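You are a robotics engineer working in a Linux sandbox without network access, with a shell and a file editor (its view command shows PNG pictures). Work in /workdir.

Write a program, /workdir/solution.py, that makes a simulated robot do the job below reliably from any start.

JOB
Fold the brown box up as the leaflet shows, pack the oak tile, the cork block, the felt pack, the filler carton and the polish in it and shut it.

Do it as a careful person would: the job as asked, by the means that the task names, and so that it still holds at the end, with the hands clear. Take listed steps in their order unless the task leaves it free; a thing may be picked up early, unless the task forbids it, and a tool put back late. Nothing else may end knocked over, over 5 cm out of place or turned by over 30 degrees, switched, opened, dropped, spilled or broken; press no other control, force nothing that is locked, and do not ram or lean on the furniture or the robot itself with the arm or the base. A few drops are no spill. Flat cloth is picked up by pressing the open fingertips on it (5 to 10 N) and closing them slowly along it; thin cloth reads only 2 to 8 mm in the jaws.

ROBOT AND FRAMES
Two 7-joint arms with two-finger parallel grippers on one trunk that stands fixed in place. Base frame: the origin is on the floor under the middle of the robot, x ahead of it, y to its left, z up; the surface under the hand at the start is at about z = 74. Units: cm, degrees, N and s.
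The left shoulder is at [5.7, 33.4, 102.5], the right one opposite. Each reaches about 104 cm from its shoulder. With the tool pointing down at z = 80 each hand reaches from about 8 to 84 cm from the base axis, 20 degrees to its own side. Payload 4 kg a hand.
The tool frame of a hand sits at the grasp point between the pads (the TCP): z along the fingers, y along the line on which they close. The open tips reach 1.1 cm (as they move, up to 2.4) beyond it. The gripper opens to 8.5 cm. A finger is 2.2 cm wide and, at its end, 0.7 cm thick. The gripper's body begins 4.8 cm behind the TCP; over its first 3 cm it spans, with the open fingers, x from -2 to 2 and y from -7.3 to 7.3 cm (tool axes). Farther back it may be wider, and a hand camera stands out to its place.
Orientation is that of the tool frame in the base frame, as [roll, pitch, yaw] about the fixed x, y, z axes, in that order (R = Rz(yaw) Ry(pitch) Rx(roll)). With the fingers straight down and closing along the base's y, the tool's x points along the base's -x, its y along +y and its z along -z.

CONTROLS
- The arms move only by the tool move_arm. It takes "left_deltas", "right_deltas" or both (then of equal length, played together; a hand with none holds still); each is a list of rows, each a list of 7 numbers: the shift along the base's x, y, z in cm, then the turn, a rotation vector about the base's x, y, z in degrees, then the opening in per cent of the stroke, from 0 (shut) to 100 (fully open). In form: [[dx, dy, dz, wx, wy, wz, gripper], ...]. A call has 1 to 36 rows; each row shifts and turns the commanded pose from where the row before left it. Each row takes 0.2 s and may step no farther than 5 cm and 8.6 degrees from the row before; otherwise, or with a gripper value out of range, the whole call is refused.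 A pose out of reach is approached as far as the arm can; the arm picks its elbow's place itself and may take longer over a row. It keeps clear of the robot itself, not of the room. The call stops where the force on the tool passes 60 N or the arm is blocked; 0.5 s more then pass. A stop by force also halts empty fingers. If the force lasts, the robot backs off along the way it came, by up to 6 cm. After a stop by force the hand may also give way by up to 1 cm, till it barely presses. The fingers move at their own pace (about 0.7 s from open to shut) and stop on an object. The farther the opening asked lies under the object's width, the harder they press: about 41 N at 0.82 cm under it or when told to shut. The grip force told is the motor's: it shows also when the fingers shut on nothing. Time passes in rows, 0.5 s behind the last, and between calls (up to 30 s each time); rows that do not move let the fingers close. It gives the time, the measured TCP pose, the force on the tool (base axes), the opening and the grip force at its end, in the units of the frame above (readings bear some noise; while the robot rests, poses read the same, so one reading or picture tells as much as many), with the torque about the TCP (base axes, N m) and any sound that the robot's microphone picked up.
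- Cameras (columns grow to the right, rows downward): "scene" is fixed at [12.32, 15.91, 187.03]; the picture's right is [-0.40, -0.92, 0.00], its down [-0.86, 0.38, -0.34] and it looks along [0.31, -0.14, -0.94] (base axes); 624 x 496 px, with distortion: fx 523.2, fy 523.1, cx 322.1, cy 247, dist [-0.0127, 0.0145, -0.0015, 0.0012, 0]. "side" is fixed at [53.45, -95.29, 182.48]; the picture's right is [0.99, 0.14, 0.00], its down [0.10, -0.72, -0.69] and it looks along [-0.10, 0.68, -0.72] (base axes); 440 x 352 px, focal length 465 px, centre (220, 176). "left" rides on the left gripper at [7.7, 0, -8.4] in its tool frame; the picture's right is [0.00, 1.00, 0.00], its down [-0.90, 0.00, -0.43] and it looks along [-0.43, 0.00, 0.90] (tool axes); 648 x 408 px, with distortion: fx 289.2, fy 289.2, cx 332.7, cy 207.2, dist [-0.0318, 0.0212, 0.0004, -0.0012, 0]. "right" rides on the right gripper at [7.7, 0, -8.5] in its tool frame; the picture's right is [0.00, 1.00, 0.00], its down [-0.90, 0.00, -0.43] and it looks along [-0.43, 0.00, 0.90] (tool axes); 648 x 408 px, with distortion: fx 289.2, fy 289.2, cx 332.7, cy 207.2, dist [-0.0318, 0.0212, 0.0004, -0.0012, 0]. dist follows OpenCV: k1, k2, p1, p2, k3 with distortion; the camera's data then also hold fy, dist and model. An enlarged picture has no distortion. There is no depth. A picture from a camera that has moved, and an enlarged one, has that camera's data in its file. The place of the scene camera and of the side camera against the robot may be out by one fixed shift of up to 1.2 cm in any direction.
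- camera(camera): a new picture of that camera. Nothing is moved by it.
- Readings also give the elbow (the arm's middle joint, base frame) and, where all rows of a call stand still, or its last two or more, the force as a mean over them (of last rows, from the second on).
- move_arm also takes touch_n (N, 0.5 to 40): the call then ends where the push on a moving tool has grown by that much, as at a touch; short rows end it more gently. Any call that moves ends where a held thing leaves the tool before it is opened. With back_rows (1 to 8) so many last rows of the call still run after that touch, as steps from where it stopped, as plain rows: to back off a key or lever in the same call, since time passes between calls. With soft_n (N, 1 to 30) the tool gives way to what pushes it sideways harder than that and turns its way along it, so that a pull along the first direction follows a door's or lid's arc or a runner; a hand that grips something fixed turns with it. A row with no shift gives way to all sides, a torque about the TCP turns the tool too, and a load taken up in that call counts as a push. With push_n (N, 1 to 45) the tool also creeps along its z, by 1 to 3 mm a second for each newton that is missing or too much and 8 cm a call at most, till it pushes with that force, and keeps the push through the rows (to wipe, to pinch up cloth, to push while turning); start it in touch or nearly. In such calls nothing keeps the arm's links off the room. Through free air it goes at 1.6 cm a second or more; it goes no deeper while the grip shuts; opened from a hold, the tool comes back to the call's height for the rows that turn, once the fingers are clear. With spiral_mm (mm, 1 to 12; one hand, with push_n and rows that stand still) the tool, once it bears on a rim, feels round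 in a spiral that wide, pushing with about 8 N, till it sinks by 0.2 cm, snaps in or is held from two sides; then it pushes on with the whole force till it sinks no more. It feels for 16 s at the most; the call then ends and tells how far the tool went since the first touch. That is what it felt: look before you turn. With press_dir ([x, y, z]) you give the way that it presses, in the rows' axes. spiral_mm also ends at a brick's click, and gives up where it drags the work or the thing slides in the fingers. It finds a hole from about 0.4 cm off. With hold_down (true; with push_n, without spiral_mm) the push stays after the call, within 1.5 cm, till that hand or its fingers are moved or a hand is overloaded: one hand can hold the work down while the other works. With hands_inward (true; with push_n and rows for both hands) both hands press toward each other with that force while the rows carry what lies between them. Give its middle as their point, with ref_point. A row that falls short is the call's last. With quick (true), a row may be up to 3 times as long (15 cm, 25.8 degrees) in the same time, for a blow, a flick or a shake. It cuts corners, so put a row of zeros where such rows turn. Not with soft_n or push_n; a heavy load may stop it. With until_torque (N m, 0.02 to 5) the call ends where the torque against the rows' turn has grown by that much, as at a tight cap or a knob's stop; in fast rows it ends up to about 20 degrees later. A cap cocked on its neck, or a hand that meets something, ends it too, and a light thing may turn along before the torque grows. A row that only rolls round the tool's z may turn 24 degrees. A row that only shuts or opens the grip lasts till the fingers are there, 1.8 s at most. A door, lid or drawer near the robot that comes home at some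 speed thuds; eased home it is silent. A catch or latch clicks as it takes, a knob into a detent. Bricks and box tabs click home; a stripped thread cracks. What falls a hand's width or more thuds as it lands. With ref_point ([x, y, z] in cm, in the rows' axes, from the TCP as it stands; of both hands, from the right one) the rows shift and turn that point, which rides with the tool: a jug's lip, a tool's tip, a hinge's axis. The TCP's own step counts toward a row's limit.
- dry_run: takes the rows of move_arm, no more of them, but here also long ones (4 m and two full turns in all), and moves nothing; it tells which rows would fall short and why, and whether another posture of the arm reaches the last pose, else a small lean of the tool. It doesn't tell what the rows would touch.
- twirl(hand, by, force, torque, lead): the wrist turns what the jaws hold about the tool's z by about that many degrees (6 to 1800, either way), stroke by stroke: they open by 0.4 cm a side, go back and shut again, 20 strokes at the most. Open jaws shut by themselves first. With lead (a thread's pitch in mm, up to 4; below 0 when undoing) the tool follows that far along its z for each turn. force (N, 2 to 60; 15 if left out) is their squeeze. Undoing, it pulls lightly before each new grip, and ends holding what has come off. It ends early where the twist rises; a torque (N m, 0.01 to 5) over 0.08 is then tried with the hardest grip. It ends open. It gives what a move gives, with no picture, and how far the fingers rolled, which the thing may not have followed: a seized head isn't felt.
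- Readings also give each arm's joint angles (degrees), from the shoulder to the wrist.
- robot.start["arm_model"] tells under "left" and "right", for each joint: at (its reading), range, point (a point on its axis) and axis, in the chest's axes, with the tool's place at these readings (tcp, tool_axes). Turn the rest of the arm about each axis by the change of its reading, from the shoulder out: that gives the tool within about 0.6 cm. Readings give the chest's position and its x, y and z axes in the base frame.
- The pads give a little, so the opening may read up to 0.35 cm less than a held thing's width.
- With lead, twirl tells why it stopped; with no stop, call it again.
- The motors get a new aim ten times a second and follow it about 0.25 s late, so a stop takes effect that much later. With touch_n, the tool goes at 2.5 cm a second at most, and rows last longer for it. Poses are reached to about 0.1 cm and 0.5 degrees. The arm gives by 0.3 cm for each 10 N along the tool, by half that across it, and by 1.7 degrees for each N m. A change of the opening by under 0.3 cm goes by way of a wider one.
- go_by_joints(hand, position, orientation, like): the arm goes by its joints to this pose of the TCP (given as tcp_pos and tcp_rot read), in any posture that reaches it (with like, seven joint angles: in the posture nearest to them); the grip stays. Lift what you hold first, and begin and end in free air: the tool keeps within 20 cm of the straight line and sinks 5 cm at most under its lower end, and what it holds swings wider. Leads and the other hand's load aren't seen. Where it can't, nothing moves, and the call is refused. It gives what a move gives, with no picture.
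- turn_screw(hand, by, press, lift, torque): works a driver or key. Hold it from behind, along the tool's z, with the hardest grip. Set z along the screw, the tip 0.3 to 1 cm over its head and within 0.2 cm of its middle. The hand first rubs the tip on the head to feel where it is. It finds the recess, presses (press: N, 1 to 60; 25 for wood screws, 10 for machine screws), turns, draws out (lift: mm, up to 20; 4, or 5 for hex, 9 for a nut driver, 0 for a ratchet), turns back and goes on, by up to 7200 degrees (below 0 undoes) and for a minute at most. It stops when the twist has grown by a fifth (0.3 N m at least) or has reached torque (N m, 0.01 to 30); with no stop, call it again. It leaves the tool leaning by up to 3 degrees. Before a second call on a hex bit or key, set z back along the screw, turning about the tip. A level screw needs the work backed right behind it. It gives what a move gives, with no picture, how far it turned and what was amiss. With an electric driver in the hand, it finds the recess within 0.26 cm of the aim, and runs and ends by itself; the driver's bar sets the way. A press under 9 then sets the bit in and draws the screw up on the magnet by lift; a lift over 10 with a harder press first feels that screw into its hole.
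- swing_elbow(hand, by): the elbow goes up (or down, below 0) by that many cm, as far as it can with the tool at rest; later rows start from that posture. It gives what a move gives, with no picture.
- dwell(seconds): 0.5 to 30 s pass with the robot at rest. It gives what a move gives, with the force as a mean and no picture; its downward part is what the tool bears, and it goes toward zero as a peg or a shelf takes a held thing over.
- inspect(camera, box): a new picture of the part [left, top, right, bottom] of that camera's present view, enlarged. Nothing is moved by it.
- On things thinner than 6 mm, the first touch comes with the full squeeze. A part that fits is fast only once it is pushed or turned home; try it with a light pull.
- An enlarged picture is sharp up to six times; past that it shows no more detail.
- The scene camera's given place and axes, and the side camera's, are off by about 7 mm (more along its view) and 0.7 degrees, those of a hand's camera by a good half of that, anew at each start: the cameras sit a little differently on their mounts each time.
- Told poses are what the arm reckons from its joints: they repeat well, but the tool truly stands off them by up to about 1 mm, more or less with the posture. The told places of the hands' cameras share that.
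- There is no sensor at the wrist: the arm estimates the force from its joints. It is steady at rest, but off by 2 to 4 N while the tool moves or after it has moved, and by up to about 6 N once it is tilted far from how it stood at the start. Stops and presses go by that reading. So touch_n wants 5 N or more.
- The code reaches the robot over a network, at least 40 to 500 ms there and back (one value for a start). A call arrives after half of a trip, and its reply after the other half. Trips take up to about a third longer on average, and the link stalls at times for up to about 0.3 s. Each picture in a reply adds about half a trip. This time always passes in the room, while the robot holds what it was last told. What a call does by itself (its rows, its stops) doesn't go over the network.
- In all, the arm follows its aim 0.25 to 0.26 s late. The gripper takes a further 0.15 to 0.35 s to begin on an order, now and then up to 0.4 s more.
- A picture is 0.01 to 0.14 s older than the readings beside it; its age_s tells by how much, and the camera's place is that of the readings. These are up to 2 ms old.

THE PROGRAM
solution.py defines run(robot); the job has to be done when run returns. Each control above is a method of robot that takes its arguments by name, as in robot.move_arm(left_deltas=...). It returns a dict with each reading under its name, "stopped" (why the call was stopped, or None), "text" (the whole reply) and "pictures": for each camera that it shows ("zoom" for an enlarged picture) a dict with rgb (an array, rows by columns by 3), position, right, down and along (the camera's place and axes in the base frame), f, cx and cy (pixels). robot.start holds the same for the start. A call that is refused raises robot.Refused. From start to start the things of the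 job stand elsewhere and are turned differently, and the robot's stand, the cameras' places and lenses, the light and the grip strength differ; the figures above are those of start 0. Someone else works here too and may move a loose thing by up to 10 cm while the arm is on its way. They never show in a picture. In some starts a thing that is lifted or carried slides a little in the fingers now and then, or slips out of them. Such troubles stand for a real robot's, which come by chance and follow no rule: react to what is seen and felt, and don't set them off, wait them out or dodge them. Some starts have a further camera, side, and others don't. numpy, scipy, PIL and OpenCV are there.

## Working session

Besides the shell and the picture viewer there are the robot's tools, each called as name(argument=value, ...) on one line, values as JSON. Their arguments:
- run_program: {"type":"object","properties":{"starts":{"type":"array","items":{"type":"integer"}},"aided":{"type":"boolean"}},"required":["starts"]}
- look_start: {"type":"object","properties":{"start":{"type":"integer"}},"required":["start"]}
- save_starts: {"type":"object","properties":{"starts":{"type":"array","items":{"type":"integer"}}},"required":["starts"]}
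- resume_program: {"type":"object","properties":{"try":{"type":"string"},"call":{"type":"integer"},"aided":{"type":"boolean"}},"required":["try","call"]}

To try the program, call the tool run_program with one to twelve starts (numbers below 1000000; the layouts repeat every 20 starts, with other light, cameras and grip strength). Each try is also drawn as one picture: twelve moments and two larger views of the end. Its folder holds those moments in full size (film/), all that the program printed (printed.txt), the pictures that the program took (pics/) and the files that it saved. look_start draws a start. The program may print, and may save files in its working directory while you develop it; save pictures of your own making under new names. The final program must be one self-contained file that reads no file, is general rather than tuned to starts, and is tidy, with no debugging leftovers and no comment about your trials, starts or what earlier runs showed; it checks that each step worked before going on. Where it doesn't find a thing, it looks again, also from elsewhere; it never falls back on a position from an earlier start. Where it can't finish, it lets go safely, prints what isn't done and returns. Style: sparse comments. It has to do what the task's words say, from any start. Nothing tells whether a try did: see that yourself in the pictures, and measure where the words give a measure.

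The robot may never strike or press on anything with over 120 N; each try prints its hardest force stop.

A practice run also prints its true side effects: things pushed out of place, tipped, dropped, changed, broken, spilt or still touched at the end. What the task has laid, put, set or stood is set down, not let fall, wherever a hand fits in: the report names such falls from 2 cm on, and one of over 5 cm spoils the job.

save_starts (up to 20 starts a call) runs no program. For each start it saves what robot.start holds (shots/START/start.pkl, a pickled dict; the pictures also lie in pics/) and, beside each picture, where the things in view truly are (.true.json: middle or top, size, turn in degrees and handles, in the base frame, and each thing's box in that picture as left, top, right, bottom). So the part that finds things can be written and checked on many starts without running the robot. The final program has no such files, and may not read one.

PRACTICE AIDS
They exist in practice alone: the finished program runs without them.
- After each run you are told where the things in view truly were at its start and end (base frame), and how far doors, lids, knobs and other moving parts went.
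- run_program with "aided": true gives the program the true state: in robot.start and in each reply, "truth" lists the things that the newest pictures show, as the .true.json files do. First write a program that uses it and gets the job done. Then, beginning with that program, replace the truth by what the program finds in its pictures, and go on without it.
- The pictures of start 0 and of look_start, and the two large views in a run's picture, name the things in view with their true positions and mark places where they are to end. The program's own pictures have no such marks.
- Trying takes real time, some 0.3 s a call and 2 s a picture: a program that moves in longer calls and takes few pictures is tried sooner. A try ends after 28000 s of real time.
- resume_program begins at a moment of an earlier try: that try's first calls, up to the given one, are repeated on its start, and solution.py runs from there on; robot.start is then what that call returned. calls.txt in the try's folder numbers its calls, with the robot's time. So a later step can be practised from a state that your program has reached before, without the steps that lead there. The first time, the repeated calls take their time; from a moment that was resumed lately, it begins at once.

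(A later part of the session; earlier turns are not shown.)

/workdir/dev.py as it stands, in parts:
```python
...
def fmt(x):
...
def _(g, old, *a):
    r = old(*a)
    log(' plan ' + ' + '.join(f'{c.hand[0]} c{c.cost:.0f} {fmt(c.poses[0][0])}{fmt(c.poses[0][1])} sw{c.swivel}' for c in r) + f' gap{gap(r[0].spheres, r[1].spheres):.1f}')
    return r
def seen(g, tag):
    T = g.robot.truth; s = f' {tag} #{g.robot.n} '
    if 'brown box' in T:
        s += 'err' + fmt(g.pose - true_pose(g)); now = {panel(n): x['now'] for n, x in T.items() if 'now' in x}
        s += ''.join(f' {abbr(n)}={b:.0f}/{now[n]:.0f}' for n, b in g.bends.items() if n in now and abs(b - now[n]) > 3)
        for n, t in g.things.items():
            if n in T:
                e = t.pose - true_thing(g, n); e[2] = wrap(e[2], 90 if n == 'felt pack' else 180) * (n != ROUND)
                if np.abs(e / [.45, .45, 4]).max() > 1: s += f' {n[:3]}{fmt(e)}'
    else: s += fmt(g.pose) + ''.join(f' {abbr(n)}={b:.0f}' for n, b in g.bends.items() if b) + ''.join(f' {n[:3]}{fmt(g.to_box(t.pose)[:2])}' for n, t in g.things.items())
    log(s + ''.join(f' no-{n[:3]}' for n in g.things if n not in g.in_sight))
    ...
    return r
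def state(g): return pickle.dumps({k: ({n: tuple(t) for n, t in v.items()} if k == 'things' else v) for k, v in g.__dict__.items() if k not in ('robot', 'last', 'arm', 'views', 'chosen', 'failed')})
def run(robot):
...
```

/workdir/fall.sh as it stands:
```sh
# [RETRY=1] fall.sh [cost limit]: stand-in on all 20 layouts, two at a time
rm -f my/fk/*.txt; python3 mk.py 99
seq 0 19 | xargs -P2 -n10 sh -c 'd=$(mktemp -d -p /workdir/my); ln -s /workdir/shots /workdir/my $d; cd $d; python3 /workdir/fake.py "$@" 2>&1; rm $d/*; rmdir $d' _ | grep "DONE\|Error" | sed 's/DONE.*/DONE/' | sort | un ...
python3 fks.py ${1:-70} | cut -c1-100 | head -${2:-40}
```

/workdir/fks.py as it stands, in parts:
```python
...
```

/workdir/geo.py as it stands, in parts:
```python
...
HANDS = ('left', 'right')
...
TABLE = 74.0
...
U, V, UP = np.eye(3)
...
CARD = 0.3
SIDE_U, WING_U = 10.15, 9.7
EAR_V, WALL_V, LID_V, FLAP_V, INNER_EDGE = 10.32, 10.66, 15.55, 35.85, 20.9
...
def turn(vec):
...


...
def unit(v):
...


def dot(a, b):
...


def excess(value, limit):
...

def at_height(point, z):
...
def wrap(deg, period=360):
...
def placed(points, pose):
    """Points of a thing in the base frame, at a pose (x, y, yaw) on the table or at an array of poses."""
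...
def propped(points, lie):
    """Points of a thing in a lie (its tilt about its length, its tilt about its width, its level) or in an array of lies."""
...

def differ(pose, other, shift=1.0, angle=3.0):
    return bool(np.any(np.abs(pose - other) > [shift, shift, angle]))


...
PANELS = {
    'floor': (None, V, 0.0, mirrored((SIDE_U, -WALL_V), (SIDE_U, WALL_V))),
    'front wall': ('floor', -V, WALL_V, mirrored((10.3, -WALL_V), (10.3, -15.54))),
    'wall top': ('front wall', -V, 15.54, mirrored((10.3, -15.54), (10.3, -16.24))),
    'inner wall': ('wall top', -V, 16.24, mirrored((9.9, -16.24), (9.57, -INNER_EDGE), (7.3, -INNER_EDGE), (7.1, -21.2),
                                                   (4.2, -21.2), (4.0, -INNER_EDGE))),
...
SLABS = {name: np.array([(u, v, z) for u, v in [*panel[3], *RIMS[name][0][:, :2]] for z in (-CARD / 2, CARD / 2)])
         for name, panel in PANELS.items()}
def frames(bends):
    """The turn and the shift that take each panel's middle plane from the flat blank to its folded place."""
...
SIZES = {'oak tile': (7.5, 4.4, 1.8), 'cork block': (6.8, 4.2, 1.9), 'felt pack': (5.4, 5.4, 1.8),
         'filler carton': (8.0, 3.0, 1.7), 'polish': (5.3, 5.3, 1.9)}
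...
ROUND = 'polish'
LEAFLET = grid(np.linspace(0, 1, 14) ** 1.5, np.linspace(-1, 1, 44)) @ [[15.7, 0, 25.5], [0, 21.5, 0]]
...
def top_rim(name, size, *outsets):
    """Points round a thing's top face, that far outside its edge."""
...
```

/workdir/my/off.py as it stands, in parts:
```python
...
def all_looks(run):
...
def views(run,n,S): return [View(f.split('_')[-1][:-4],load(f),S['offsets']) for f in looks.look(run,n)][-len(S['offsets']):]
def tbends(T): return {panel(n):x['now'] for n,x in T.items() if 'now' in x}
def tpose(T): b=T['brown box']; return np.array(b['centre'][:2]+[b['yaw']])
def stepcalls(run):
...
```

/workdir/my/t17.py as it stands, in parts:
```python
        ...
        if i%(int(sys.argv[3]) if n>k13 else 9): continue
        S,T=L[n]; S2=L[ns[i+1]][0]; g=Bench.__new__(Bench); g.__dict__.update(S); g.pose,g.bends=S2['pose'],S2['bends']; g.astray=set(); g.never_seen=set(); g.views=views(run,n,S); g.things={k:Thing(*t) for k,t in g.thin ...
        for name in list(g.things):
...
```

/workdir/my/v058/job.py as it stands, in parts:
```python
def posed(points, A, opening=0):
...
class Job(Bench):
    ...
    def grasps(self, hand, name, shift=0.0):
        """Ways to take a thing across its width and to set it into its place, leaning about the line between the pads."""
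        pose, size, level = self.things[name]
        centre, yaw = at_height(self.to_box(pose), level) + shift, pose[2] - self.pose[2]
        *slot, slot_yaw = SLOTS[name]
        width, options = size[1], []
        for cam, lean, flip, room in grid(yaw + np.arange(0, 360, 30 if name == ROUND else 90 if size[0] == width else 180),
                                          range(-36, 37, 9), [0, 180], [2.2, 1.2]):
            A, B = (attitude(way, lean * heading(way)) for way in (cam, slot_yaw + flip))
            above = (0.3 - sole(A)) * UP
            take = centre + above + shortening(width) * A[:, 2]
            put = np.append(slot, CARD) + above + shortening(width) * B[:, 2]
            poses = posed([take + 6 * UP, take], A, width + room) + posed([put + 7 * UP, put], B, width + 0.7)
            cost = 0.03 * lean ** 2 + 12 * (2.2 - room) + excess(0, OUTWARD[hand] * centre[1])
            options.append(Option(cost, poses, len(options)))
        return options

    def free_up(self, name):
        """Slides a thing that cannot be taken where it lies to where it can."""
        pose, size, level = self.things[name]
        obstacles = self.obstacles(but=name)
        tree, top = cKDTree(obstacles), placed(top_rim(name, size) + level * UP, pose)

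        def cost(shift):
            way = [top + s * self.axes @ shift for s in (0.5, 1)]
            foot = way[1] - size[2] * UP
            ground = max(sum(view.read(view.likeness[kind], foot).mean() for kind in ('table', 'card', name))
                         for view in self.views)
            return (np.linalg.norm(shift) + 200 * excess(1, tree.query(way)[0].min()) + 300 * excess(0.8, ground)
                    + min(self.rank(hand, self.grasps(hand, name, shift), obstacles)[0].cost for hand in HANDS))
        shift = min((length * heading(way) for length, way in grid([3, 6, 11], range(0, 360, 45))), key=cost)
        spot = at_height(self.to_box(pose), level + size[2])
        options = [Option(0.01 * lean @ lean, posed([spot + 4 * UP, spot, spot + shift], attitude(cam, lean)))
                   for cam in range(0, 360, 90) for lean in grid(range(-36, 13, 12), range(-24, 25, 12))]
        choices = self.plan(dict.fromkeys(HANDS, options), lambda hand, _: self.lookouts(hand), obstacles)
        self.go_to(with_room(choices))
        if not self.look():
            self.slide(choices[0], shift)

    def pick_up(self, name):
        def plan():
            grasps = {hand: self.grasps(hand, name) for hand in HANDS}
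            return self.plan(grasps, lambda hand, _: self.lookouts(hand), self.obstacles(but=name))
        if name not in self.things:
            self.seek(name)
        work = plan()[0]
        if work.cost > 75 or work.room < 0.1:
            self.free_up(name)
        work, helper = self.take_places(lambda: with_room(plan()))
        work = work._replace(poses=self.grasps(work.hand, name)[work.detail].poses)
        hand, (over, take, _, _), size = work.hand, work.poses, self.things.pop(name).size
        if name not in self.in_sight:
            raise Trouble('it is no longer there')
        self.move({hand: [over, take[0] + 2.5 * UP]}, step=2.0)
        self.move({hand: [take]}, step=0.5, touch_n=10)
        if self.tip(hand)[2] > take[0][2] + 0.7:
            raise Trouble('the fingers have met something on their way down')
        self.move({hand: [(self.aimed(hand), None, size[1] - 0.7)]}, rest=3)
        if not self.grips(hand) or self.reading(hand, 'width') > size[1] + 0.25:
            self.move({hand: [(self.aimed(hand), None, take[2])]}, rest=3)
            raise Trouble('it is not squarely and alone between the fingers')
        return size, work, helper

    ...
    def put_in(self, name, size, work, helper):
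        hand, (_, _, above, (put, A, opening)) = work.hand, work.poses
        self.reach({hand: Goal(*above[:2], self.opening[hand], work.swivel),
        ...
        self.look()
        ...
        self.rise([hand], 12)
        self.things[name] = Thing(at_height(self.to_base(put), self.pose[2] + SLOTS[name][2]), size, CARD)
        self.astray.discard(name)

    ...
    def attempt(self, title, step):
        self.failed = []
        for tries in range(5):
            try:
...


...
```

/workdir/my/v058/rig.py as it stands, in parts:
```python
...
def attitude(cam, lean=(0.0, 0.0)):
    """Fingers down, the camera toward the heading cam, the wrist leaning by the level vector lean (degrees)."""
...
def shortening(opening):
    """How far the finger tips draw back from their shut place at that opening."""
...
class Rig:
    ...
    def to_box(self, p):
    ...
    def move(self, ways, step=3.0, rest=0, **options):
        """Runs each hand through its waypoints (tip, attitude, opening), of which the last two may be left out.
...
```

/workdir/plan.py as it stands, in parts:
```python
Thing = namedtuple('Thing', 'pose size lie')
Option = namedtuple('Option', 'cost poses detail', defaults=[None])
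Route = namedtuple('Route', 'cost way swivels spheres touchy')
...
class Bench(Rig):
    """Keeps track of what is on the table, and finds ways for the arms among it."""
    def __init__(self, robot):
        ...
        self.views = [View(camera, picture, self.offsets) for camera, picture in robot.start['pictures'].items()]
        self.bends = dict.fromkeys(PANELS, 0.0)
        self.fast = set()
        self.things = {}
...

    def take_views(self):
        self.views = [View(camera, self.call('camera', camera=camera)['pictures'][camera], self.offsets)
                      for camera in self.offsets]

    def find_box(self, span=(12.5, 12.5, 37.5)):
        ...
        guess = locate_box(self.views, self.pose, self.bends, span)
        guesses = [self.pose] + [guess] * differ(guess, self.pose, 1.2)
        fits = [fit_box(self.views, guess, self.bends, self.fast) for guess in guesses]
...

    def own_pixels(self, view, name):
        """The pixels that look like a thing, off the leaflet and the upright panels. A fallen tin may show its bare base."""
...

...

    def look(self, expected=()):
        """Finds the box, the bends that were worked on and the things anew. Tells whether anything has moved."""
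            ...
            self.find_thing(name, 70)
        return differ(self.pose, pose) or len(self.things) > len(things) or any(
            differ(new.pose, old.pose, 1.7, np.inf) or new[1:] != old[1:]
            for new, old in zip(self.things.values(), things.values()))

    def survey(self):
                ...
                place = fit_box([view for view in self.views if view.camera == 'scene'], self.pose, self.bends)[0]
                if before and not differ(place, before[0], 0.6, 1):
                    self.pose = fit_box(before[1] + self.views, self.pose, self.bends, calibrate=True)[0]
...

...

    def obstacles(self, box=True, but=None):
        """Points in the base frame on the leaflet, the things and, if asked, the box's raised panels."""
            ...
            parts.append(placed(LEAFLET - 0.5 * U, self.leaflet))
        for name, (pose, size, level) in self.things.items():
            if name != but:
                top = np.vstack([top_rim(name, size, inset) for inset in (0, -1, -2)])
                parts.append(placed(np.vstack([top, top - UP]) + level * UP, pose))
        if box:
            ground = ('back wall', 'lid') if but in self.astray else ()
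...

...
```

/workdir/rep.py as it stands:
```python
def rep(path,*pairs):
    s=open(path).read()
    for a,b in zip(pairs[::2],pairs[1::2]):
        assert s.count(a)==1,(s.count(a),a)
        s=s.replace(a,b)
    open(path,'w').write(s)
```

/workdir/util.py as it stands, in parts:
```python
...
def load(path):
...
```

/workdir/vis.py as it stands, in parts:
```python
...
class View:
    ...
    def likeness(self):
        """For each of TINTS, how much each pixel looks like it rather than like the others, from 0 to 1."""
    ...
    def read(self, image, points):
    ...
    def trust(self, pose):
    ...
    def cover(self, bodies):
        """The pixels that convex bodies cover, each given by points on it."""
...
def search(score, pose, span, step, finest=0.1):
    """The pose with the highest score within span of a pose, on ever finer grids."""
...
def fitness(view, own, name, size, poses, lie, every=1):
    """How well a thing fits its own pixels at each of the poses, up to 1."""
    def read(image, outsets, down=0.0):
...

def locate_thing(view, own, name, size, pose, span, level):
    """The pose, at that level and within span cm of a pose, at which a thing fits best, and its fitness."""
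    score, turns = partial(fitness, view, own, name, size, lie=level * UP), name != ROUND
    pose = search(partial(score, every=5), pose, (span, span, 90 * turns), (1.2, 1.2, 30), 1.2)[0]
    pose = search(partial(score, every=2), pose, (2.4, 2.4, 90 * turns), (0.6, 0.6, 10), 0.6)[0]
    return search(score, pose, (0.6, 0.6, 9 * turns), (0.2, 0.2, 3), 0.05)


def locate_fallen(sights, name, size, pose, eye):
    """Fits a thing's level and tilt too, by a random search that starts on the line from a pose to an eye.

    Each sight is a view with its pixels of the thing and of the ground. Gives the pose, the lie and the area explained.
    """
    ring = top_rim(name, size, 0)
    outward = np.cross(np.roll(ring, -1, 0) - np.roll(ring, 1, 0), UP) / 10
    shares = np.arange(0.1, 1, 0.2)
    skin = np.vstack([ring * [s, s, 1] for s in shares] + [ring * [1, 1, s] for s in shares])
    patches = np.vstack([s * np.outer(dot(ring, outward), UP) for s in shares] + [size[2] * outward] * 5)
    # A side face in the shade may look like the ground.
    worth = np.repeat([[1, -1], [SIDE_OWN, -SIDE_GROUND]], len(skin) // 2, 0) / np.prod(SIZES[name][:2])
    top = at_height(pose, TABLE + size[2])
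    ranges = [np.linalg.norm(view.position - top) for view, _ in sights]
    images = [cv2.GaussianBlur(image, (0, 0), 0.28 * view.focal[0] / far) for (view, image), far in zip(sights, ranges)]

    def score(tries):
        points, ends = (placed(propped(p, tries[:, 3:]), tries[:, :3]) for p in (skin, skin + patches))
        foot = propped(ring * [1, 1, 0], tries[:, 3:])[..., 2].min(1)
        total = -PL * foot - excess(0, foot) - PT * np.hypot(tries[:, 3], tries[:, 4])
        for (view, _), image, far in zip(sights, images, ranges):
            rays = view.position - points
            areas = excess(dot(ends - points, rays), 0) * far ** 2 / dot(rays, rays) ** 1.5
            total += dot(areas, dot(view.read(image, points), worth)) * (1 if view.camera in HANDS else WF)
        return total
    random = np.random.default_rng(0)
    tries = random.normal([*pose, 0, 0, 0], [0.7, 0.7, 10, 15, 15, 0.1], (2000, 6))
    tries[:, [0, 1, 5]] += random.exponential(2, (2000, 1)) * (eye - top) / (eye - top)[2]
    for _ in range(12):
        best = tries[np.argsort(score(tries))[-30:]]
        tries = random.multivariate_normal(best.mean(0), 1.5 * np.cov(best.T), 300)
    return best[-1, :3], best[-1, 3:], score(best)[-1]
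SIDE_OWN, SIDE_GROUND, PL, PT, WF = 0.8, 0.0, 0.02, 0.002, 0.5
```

View /workdir/my/m.png

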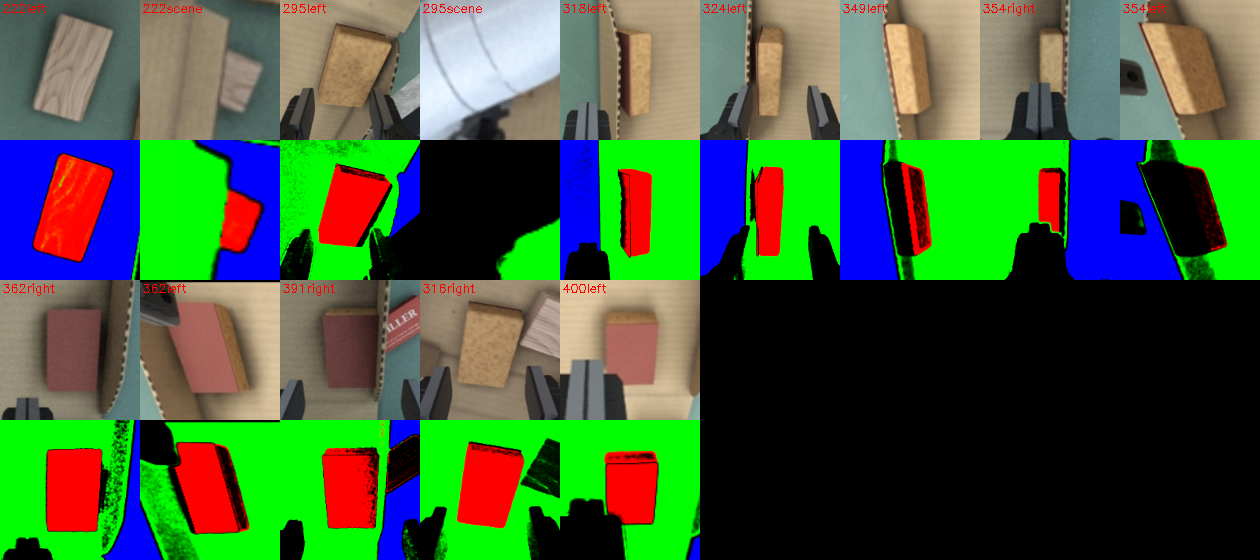

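```bash
cd /workdir && cat > my/e68.py <<'E'
from rep import rep
rep('geo.py','''def differ(pose, other, shift=1.0, angle=3.0):
    return bool(np.any(np.abs(pose - other) > [shift, shift, angle]))''','''def differ(a, b, limits):
    return bool(np.any(np.abs(a - b) > limits))''')
s=open('vis.py').read(); k=s.index('def locate_thing(')
s=s[:k]+'''def locate_thing(view, own, name, size, pose, span, level):
    """The pose, at that level and within span cm of a pose, at which a thing fits best, and its fitness."""
    score, turns = partial(fitness, view, own, name, size, lie=level * UP), name != ROUND
    found = search(partial(score, every=5), pose, (span, span, 90 * turns), (1.2, 1.2, 30), 1.2)[0]
    found = search(partial(score, every=2), found, (2.4, 2.4, 90 * turns), (0.6, 0.6, 10), 0.6)[0]
    found, best = search(score, found, (0.6, 0.6, 9 * turns), (0.2, 0.2, 3), 0.05)
    found[2] = pose[2] + wrap(found[2] - pose[2], 90 if size[0] == size[1] else 180)
    return found, best


def locate_fallen(sights, name, size, top, yaw, eye):
    """Fits a thing's level and tilt too, by a random search that starts along the line from an eye through its top.

    Each sight is a view with its pixels of the thing and of the ground. Gives the pose, the lie and the area explained.
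    """
    ring, shares = top_rim(name, size, 0), np.arange(0.1, 1, 0.2)
    outward = np.cross(np.roll(ring, -1, 0) - np.roll(ring, 1, 0), UP) / (2 * len(shares))
    skin = np.vstack([ring * [s, s, 1] for s in shares] + [ring * [1, 1, s] for s in shares])
    patches = np.vstack([s * np.outer(dot(ring, outward), UP) for s in shares] + [size[2] * outward] * len(shares))
    # A shaded side may look like the ground, so only the top loses by covering it.
    worth = np.repeat([[1, -1], [0.8, 0]], len(skin) // 2, 0) / np.prod(SIZES[name][:2])
    ranges = [np.linalg.norm(view.position - top) for view, _, _ in sights]
    images = [cv2.GaussianBlur(np.dstack(pixels), (0, 0), 0.28 * view.focal[0] / far)
              for (view, *pixels), far in zip(sights, ranges)]

    def score(tries):
        poses, lies = tries[:, :3], tries[:, 3:]
        points, ends = (placed(propped(p, lies), poses) for p in (skin, skin + patches))
        foot = propped(ring * [1, 1, 0], lies)[..., 2].min(1)
        total = -0.015 * foot - excess(0, foot) - 0.003 * np.linalg.norm(lies[:, :2], axis=1)
        for (view, _, _), image, far in zip(sights, images, ranges):
            rays = view.position - points
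            areas = excess(dot(ends - points, rays), 0) * far ** 2 / dot(rays, rays) ** 1.5
            total += excess(dot(areas, dot(view.read(image, points), worth)), 0) * (1 if view.camera in HANDS else 0.5)
        return total
    random, ray = np.random.default_rng(0), (eye - top) / (eye - top)[2]
    tries = random.normal([*top[:2], yaw, 0, 0, 0], [0.7, 0.7, 10 * (name != ROUND), 15, 15, 0], (2000, 6))
    tries[:, 5] = random.exponential(2, len(tries))
    tries[:, :2] += np.outer(TABLE + tries[:, 5] + size[2] - top[2], ray[:2])
    for _ in range(12):
        best = tries[np.argsort(-score(tries))[:30]]
        tries = random.multivariate_normal(best.mean(0), 1.5 * np.cov(best.T), 300)
    return best[0, :3], best[0, 3:], score(best)[0]
'''
open('vis.py','w').write(s)
s=open('plan.py').read(); a=s.index('    def own_pixels('); b=s.index('    def look(')
s=s[:a]+'''    def pixels(self, view, *kinds):
        """The pixels that look like one of the kinds, off the leaflet and the upright panels."""
        panels = [placed(SLABS[name] @ R.T + t, self.pose)
                  for name, (R, t) in frames(self.bends).items() if abs(R[2, 2]) < 0.7]
        covered = view.cover([placed(LEAFLET[LEAFLET[:, 2] > 2], self.leaflet)] + panels)
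        return np.minimum(sum(view.likeness[kind] for kind in kinds), 1 - covered)

    def flat_sightings(self, name, known, span):
        for view in self.views:
            own, level = self.pixels(view, name), 0
            pose, score = locate_thing(view, own, name, known.size, known.pose, span, level)
            u, v, _ = self.to_box(pose)
            if abs(u) < SIDE_U and -WALL_V < v < FLAP_V:
                level = CARD
                pose, score = locate_thing(view, own, name, known.size, pose, 0, level)
            score *= view.trust(pose)
            yield Sighting(score, score, Thing(pose, known.size, level * UP))

    def fallen_sightings(self, name, known, span):
        """A fallen thing may stand on its side or lie aslant on something, and the tin may show its bare base."""
        kinds = [name] + ['metal'] * (name == ROUND)
        sights = [(view, self.pixels(view, *kinds), self.pixels(view, 'table', 'card'))
                  for view in self.views + self.former_views]
        length, width, height = SIZES[name]
        sizes = [SIZES[name]] + [(length, height, width)] * (length > width)
        for (view, own, _), size in product(sights[:len(self.views)], sizes):
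            pose, score = locate_thing(view, own, name, size, known.pose, span, known.lie[2])
            if score > 0.3:
                top = at_height(pose, TABLE + known.lie[2] + size[2])
                pose, lie, area = locate_fallen(sights, name, size, top, pose[2], view.position)
                yield Sighting(fitness(view, own, name, size, [pose], lie)[0] * view.trust(pose), area, Thing(pose, size, lie))

    def find_thing(self, name, span=13):
        known = self.things.get(name, Thing(self.pose, SIZES[name], np.zeros(3)))
        sightings = self.fallen_sightings if name in self.astray else self.flat_sightings
        good = [sighting for sighting in sightings(name, known, span) if sighting.fitness > (0.67 if span > 13 else 0.55)]
        self.in_sight.discard(name)
        if good:
            self.things[name] = max(good, key=lambda sighting: sighting.merit).thing
            self.in_sight.add(name)
            self.never_seen.discard(name)

'''+s[b:]
open('plan.py','w').write(s)
rep('plan.py',
"Option = namedtuple(","Sighting = namedtuple('Sighting', 'fitness merit thing')\nOption = namedtuple(",
"        self.bends = dict.fromkeys(PANELS, 0.0)\n","        self.former_views = []\n        self.bends = dict.fromkeys(PANELS, 0.0)\n",
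"    def take_views(self):\n","    def take_views(self):\n        self.former_views = self.views\n",
"differ(guess, self.pose, 1.2)","differ(guess, self.pose, (1.2, 1.2, 3))",
"differ(place, before[0], 0.6, 1)","differ(place, before[0], (0.6, 0.6, 1))",
'''        return differ(self.pose, pose) or len(self.things) > len(things) or any(
            differ(new.pose, old.pose, 1.7, np.inf) or new[1:] != old[1:]
''','''        return differ(self.pose, pose, (1, 1, 3)) or len(self.things) > len(things) or any(
            differ(new.pose[:2], old.pose[:2], 1.7) or differ(new.lie, old.lie, (20, 20, 1.7)) or new.size != old.size
''',
'''    def obstacles(self''','''    def top(self, name, *outsets):
        pose, size, lie = self.things[name]
        return placed(propped(top_rim(name, size, *outsets), lie), pose)

    def obstacles(self''',
'''        for name, (pose, size, level) in self.things.items():
            if name != but:
                top = np.vstack([top_rim(name, size, inset) for inset in (0, -1, -2)])
                parts.append(placed(np.vstack([top, top - UP]) + level * UP, pose))
''','''        parts += [self.top(name, 0, -1, -2) - down * UP for name in self.things if name != but for down in (0, 1)]
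''')
rep('job.py',
'''        pose, size, level = self.things[name]
        centre, yaw = at_height(self.to_box(pose), level) + shift, pose[2] - self.pose[2]
''','''        pose, size, lie = self.things[name]
        centre, yaw = at_height(self.to_box(pose), lie[2]) + shift, pose[2] - self.pose[2]
        slope = turn(turn(yaw * UP) @ at_height(lie, 0))
''',
"take = centre + above + shortening(width) * A[:, 2]","take = centre + slope @ (above + shortening(width) * A[:, 2])",
"            poses = posed([take + 6 * UP, take], A, width + room) + posed([put + 7 * UP, put], B, width + 0.7)\n",
"            poses = posed([take + 6 * slope @ UP, take], slope @ A, width + room)\n            poses += posed([put + 7 * UP, put], B, width + 0.7)\n",
'''        pose, size, level = self.things[name]
        obstacles = self.obstacles(but=name)
        tree, top = cKDTree(obstacles), placed(top_rim(name, size) + level * UP, pose)
''','''        top, height, obstacles = self.top(name, 0), self.things[name].size[2], self.obstacles(but=name)
        tree = cKDTree(obstacles)
''',
"foot = way[1] - size[2] * UP","foot = way[1] - height * UP",
'''        spot = at_height(self.to_box(pose), level + size[2])
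        options = [Option(0.01 * lean @ lean, posed([spot + 4 * UP, spot, spot + shift], attitude(cam, lean)))
''','''        middle = self.to_box(top.mean(0))
        # The raised lid sinks to the table under the finger.
        spot = at_height(middle, min(middle[2], CARD + height)) if middle[1] > WALL_V else middle
        options = [Option(0.01 * lean @ lean, posed([middle + 4 * UP, spot, spot + shift], attitude(cam, lean)))
''',
"self.move({hand: [over, take[0] + 2.5 * UP]}, step=2.0)","self.move({hand: [over, take[0] + 2.5 * unit(over[0] - take[0])]}, step=2.0)",
"size, CARD)\n","size, CARD * UP)\n",
"for tries in range(5):","for tries in range(7):")
rep('dev.py',"'views', 'chosen'","'views', 'former_views', 'chosen'")
E
PYTHONPATH=. python3 my/e68.py; grep -n "Thing(\|level\|own_pixels" fake.py | head; for r in 058_start1011 058_start1018 058_start67 052_start14 051_start14; do echo $r $(sed -n '/== 13/,/== 19/p' runs/$r/log.txt | grep -o ' bw=[-0-9]* ' | tr -d '\n' | sed 's/ bw=//g'); done
```

```text
67:    g.things={n:S.Thing(S.true_thing(g,n),S.SIZES[n],0) for n in S.SIZES}; g.in_sight=set(S.SIZES)
058_start1011 33 24 22 8 0
058_start1018 20
058_start67 27 26 28
052_start14 31 23 14 11 6 2 4 10 5 26 7 10
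051_start14 31 23 11
```

```bash
cd /workdir && sed -i 's/S.SIZES\[n\],0)/S.SIZES[n],S.UP*0)/' fake.py && cat > my/t27.py <<'E'
exec(open('my/off.py').read())
for run in ('058_start1011','058_start67','058_start1018','051','052'):
    L=all_looks(run); out=[]; last=None
    for n,(S,T) in L.items():
        b=tbends(T); on=[k[:2] for k in SIZES if k in T and abs((q:=(np.array(T[k]['centre'])-at_height(tpose(T),74))@turn(tpose(T)[2]*UP))[0])<10 and 10<q[1]<36 and q[2]<7]
        s=f"{b['back wall']:.0f}/{b['lid']:.0f}{''.join(on)}"
        if n>190 and s!=last: out.append(f'{n}:{s}')
        last=s
    print(run,*out)
E
python3 my/t27.py
```

```text
058_start1011 195:30/0 201:30/-2 237:33/-2 263:24/-2co 290:22/-2co 303:0/-0co
058_start67 202:30/-0 224:27/-0oa 247:26/-0oa 265:28/-1
058_start1018 201:31/-0 207:31/-2 220:31/-2oa 243:20/-2 475:87/93
051 232:31/-2 252:23/-1oa 342:24/-1 376:11/-3co
052 232:31/-2 252:23/-1oa 274:24/-2 308:14/-3 318:10/-3co 333:4/-4 343:10/-1co 362:11/-0co 382:26/1 391:10/2cofe
```

```bash
cd /workdir && python3 - <<'E'
import glob,json,collections
S=collections.defaultdict(collections.Counter)
for f in glob.glob('shots/*/pics/*scene*.true.json'):
    d=json.load(open(f)); d=d if isinstance(d,list) else d.get('things',d)
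    for t in d:
        if not t['name'].startswith('brown') and 'size' in t: S[t['name']][tuple(t['size'])]+=1
for k,v in S.items():
    if sum(v.values())>12: print(k,dict(v))
E
sed -i 's/g.things={k:Thing(\*t) for k,t in g.things.items()}/g.former_views=[]; g.things={k:Thing(t[0],SIZES[k],t[2]*UP) for k,t in g.things.items()}/' my/t17.py; python3 my/t17.py . 'runs/054_start46' 2; sh fall.sh 200 3
```

```text
oak tile {(4.4, 7.5, 1.8): 40}
cork block {(6.8, 4.2, 1.9): 40}
felt pack {(5.4, 5.4, 1.8): 40}
filler carton {(8.0, 3.0, 1.7): 40}
polish {(5.4, 5.4, 1.9): 40}
('cork block', False) 4 unseen 0 med 0.39 p95 0.59
('cork block', True) 5 unseen 0 med 0.17 p95 0.24
('felt pack', False) 5 unseen 1 med 0.05 p95 0.07
('felt pack', True) 3 unseen 0 med 0.08 p95 0.79
('filler carton', False) 7 unseen 2 med 0.11 p95 0.33
('filler carton', True) 2 unseen 0 med 0.24 p95 0.28
('oak tile', False) 2 unseen 0 med 0.07 p95 0.08
('oak tile', True) 6 unseen 0 med 0.13 p95 0.35
('polish', False) 8 unseen 1 med 0.15 p95 0.31

     10 CRASH AttributeError("'Fake' object has no attribute 'camera'") line 1456
     10 DONETraceback (most recent call last):
  File "/workdir/fks.py", line 13, in <module>
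    elif l.split()[0] in ('SHORT','LEAF','LIMIT','BIGJOINT','TROUBLE','FAILED') or (l.startswith('CLOSE') and float(l.split()[1])<-.5): print(s,step,l[:130])
         ~~~~~~~~~^^^
IndexError: list index out of range
```

```bash
cd /workdir && rm extra.py && sh fall.sh 200 3; sed -i 's/g.things={k:Thing(t\[0\],SIZES\[k\],t\[2\]\*UP)/g.things={k:Thing(t[0],SIZES[k],t[2]*(UP if src=="." else 1))/' my/t17.py; (python3 my/t17.py . 'runs/054_start*' 2 | grep cork > my/o1.txt & python3 my/t17.py my/v058 'runs/054_start*' 2 | grep cork > my/o2.txt; wait); cat my/o1.txt my/o2.txt
```

```text
     20 DONE
4 5 LEAF 0.4
5 0 BIGJOINT 86
5 4 l c25 [-16.1,-12.4,6]A(180;4,-8) sw32 + r c19 [6,-3,9]A(-0;8,-16) sw52 gap1.7
('cork block', False) 18 unseen 3 med 0.42 p95 0.56
('cork block', True) 21 unseen 0 med 0.12 p95 0.23
('cork block', False) 18 unseen 3 med 0.3 p95 0.44
('cork block', True) 21 unseen 0 med 0.24 p95 0.52
```

```bash
cd /workdir && cat > my/t30.py <<'E'
exec(open('my/off.py').read()); exec(open('rig.py').read()+open('plan.py').read())
name='cork block'
for d in sorted(glob.glob('runs/054_*'))+['runs/058_start1018','runs/058_start67']:
    run=d[5:]; L=all_looks(run); ns=sorted(L); k=stepcalls(run)[14]; i=[j for j,n in enumerate(ns) if n>k][0]; n=ns[i]
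    S,T=L[n]; S2=L[ns[i+1]][0]; g=Bench.__new__(Bench); g.__dict__.update(S); g.pose,g.bends=S2['pose'],S2['bends']; g.views=views(run,n,S); t=T[name]; out=[]
    for size in ((6.8,4.2,1.9),(6.3,4.1,1.9)):
        s=max(g.flat_sightings(name,Thing(S['things'][name][0],size,0*UP),13),key=lambda s:s.merit)
        out.append(f"{s.fitness:.2f} {(at_height(s.thing.pose[:2]-t['centre'][:2],0)@turn(t['yaw']*UP))[:2].round(2)}")
    print(run,n,*out)
E
python3 my/t30.py
```

```text
054_start45 274 1.15 [-0.24  0.07] 1.15 [-0.1   0.05]
054_start46 253 1.14 [0.42 0.06] 1.15 [0.21 0.04]
054_start52 281 1.14 [0.21 0.05] 1.15 [0.03 0.02]
054_start54 251 1.14 [ 0.25 -0.11] 1.15 [ 0.14 -0.11]
058_start1018 256 1.15 [-0.26  0.03] 1.15 [-0.04  0.07]
058_start67 278 1.14 [0.42 0.08] 1.15 [0.14 0.1 ]
```

```bash
cd /workdir && cp my/extra_random.py extra.py && python3 - <<'E'
from rep import rep
rep('dev.py',"""                if np.abs(e / [.45, .45, 4]).max() > 1: s += f' {n[:3]}{fmt(e)}'
""","""                if n in g.astray: s += f" {n[:3]}@{fmt(g.to_box(T[n]['centre']))}t{T[n]['tilt']}e{fmt(placed(propped(t.size[2] / 2 * UP[None], t.lie), t.pose)[0] - T[n]['centre'])}y{e[2]:.0f}{fmt(t.lie)}h{t.size[2]}"
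                elif np.abs(e / [.45, .45, 4]).max() > 1: s += f' {n[:3]}{fmt(e)}'
""", "sw{c.swivel}' for c in r)", "sw{c.swivel} r{min(c.room, 9):.1f}' for c in r)")
E
python3 mk.py 99
```

```text
(no output)
```

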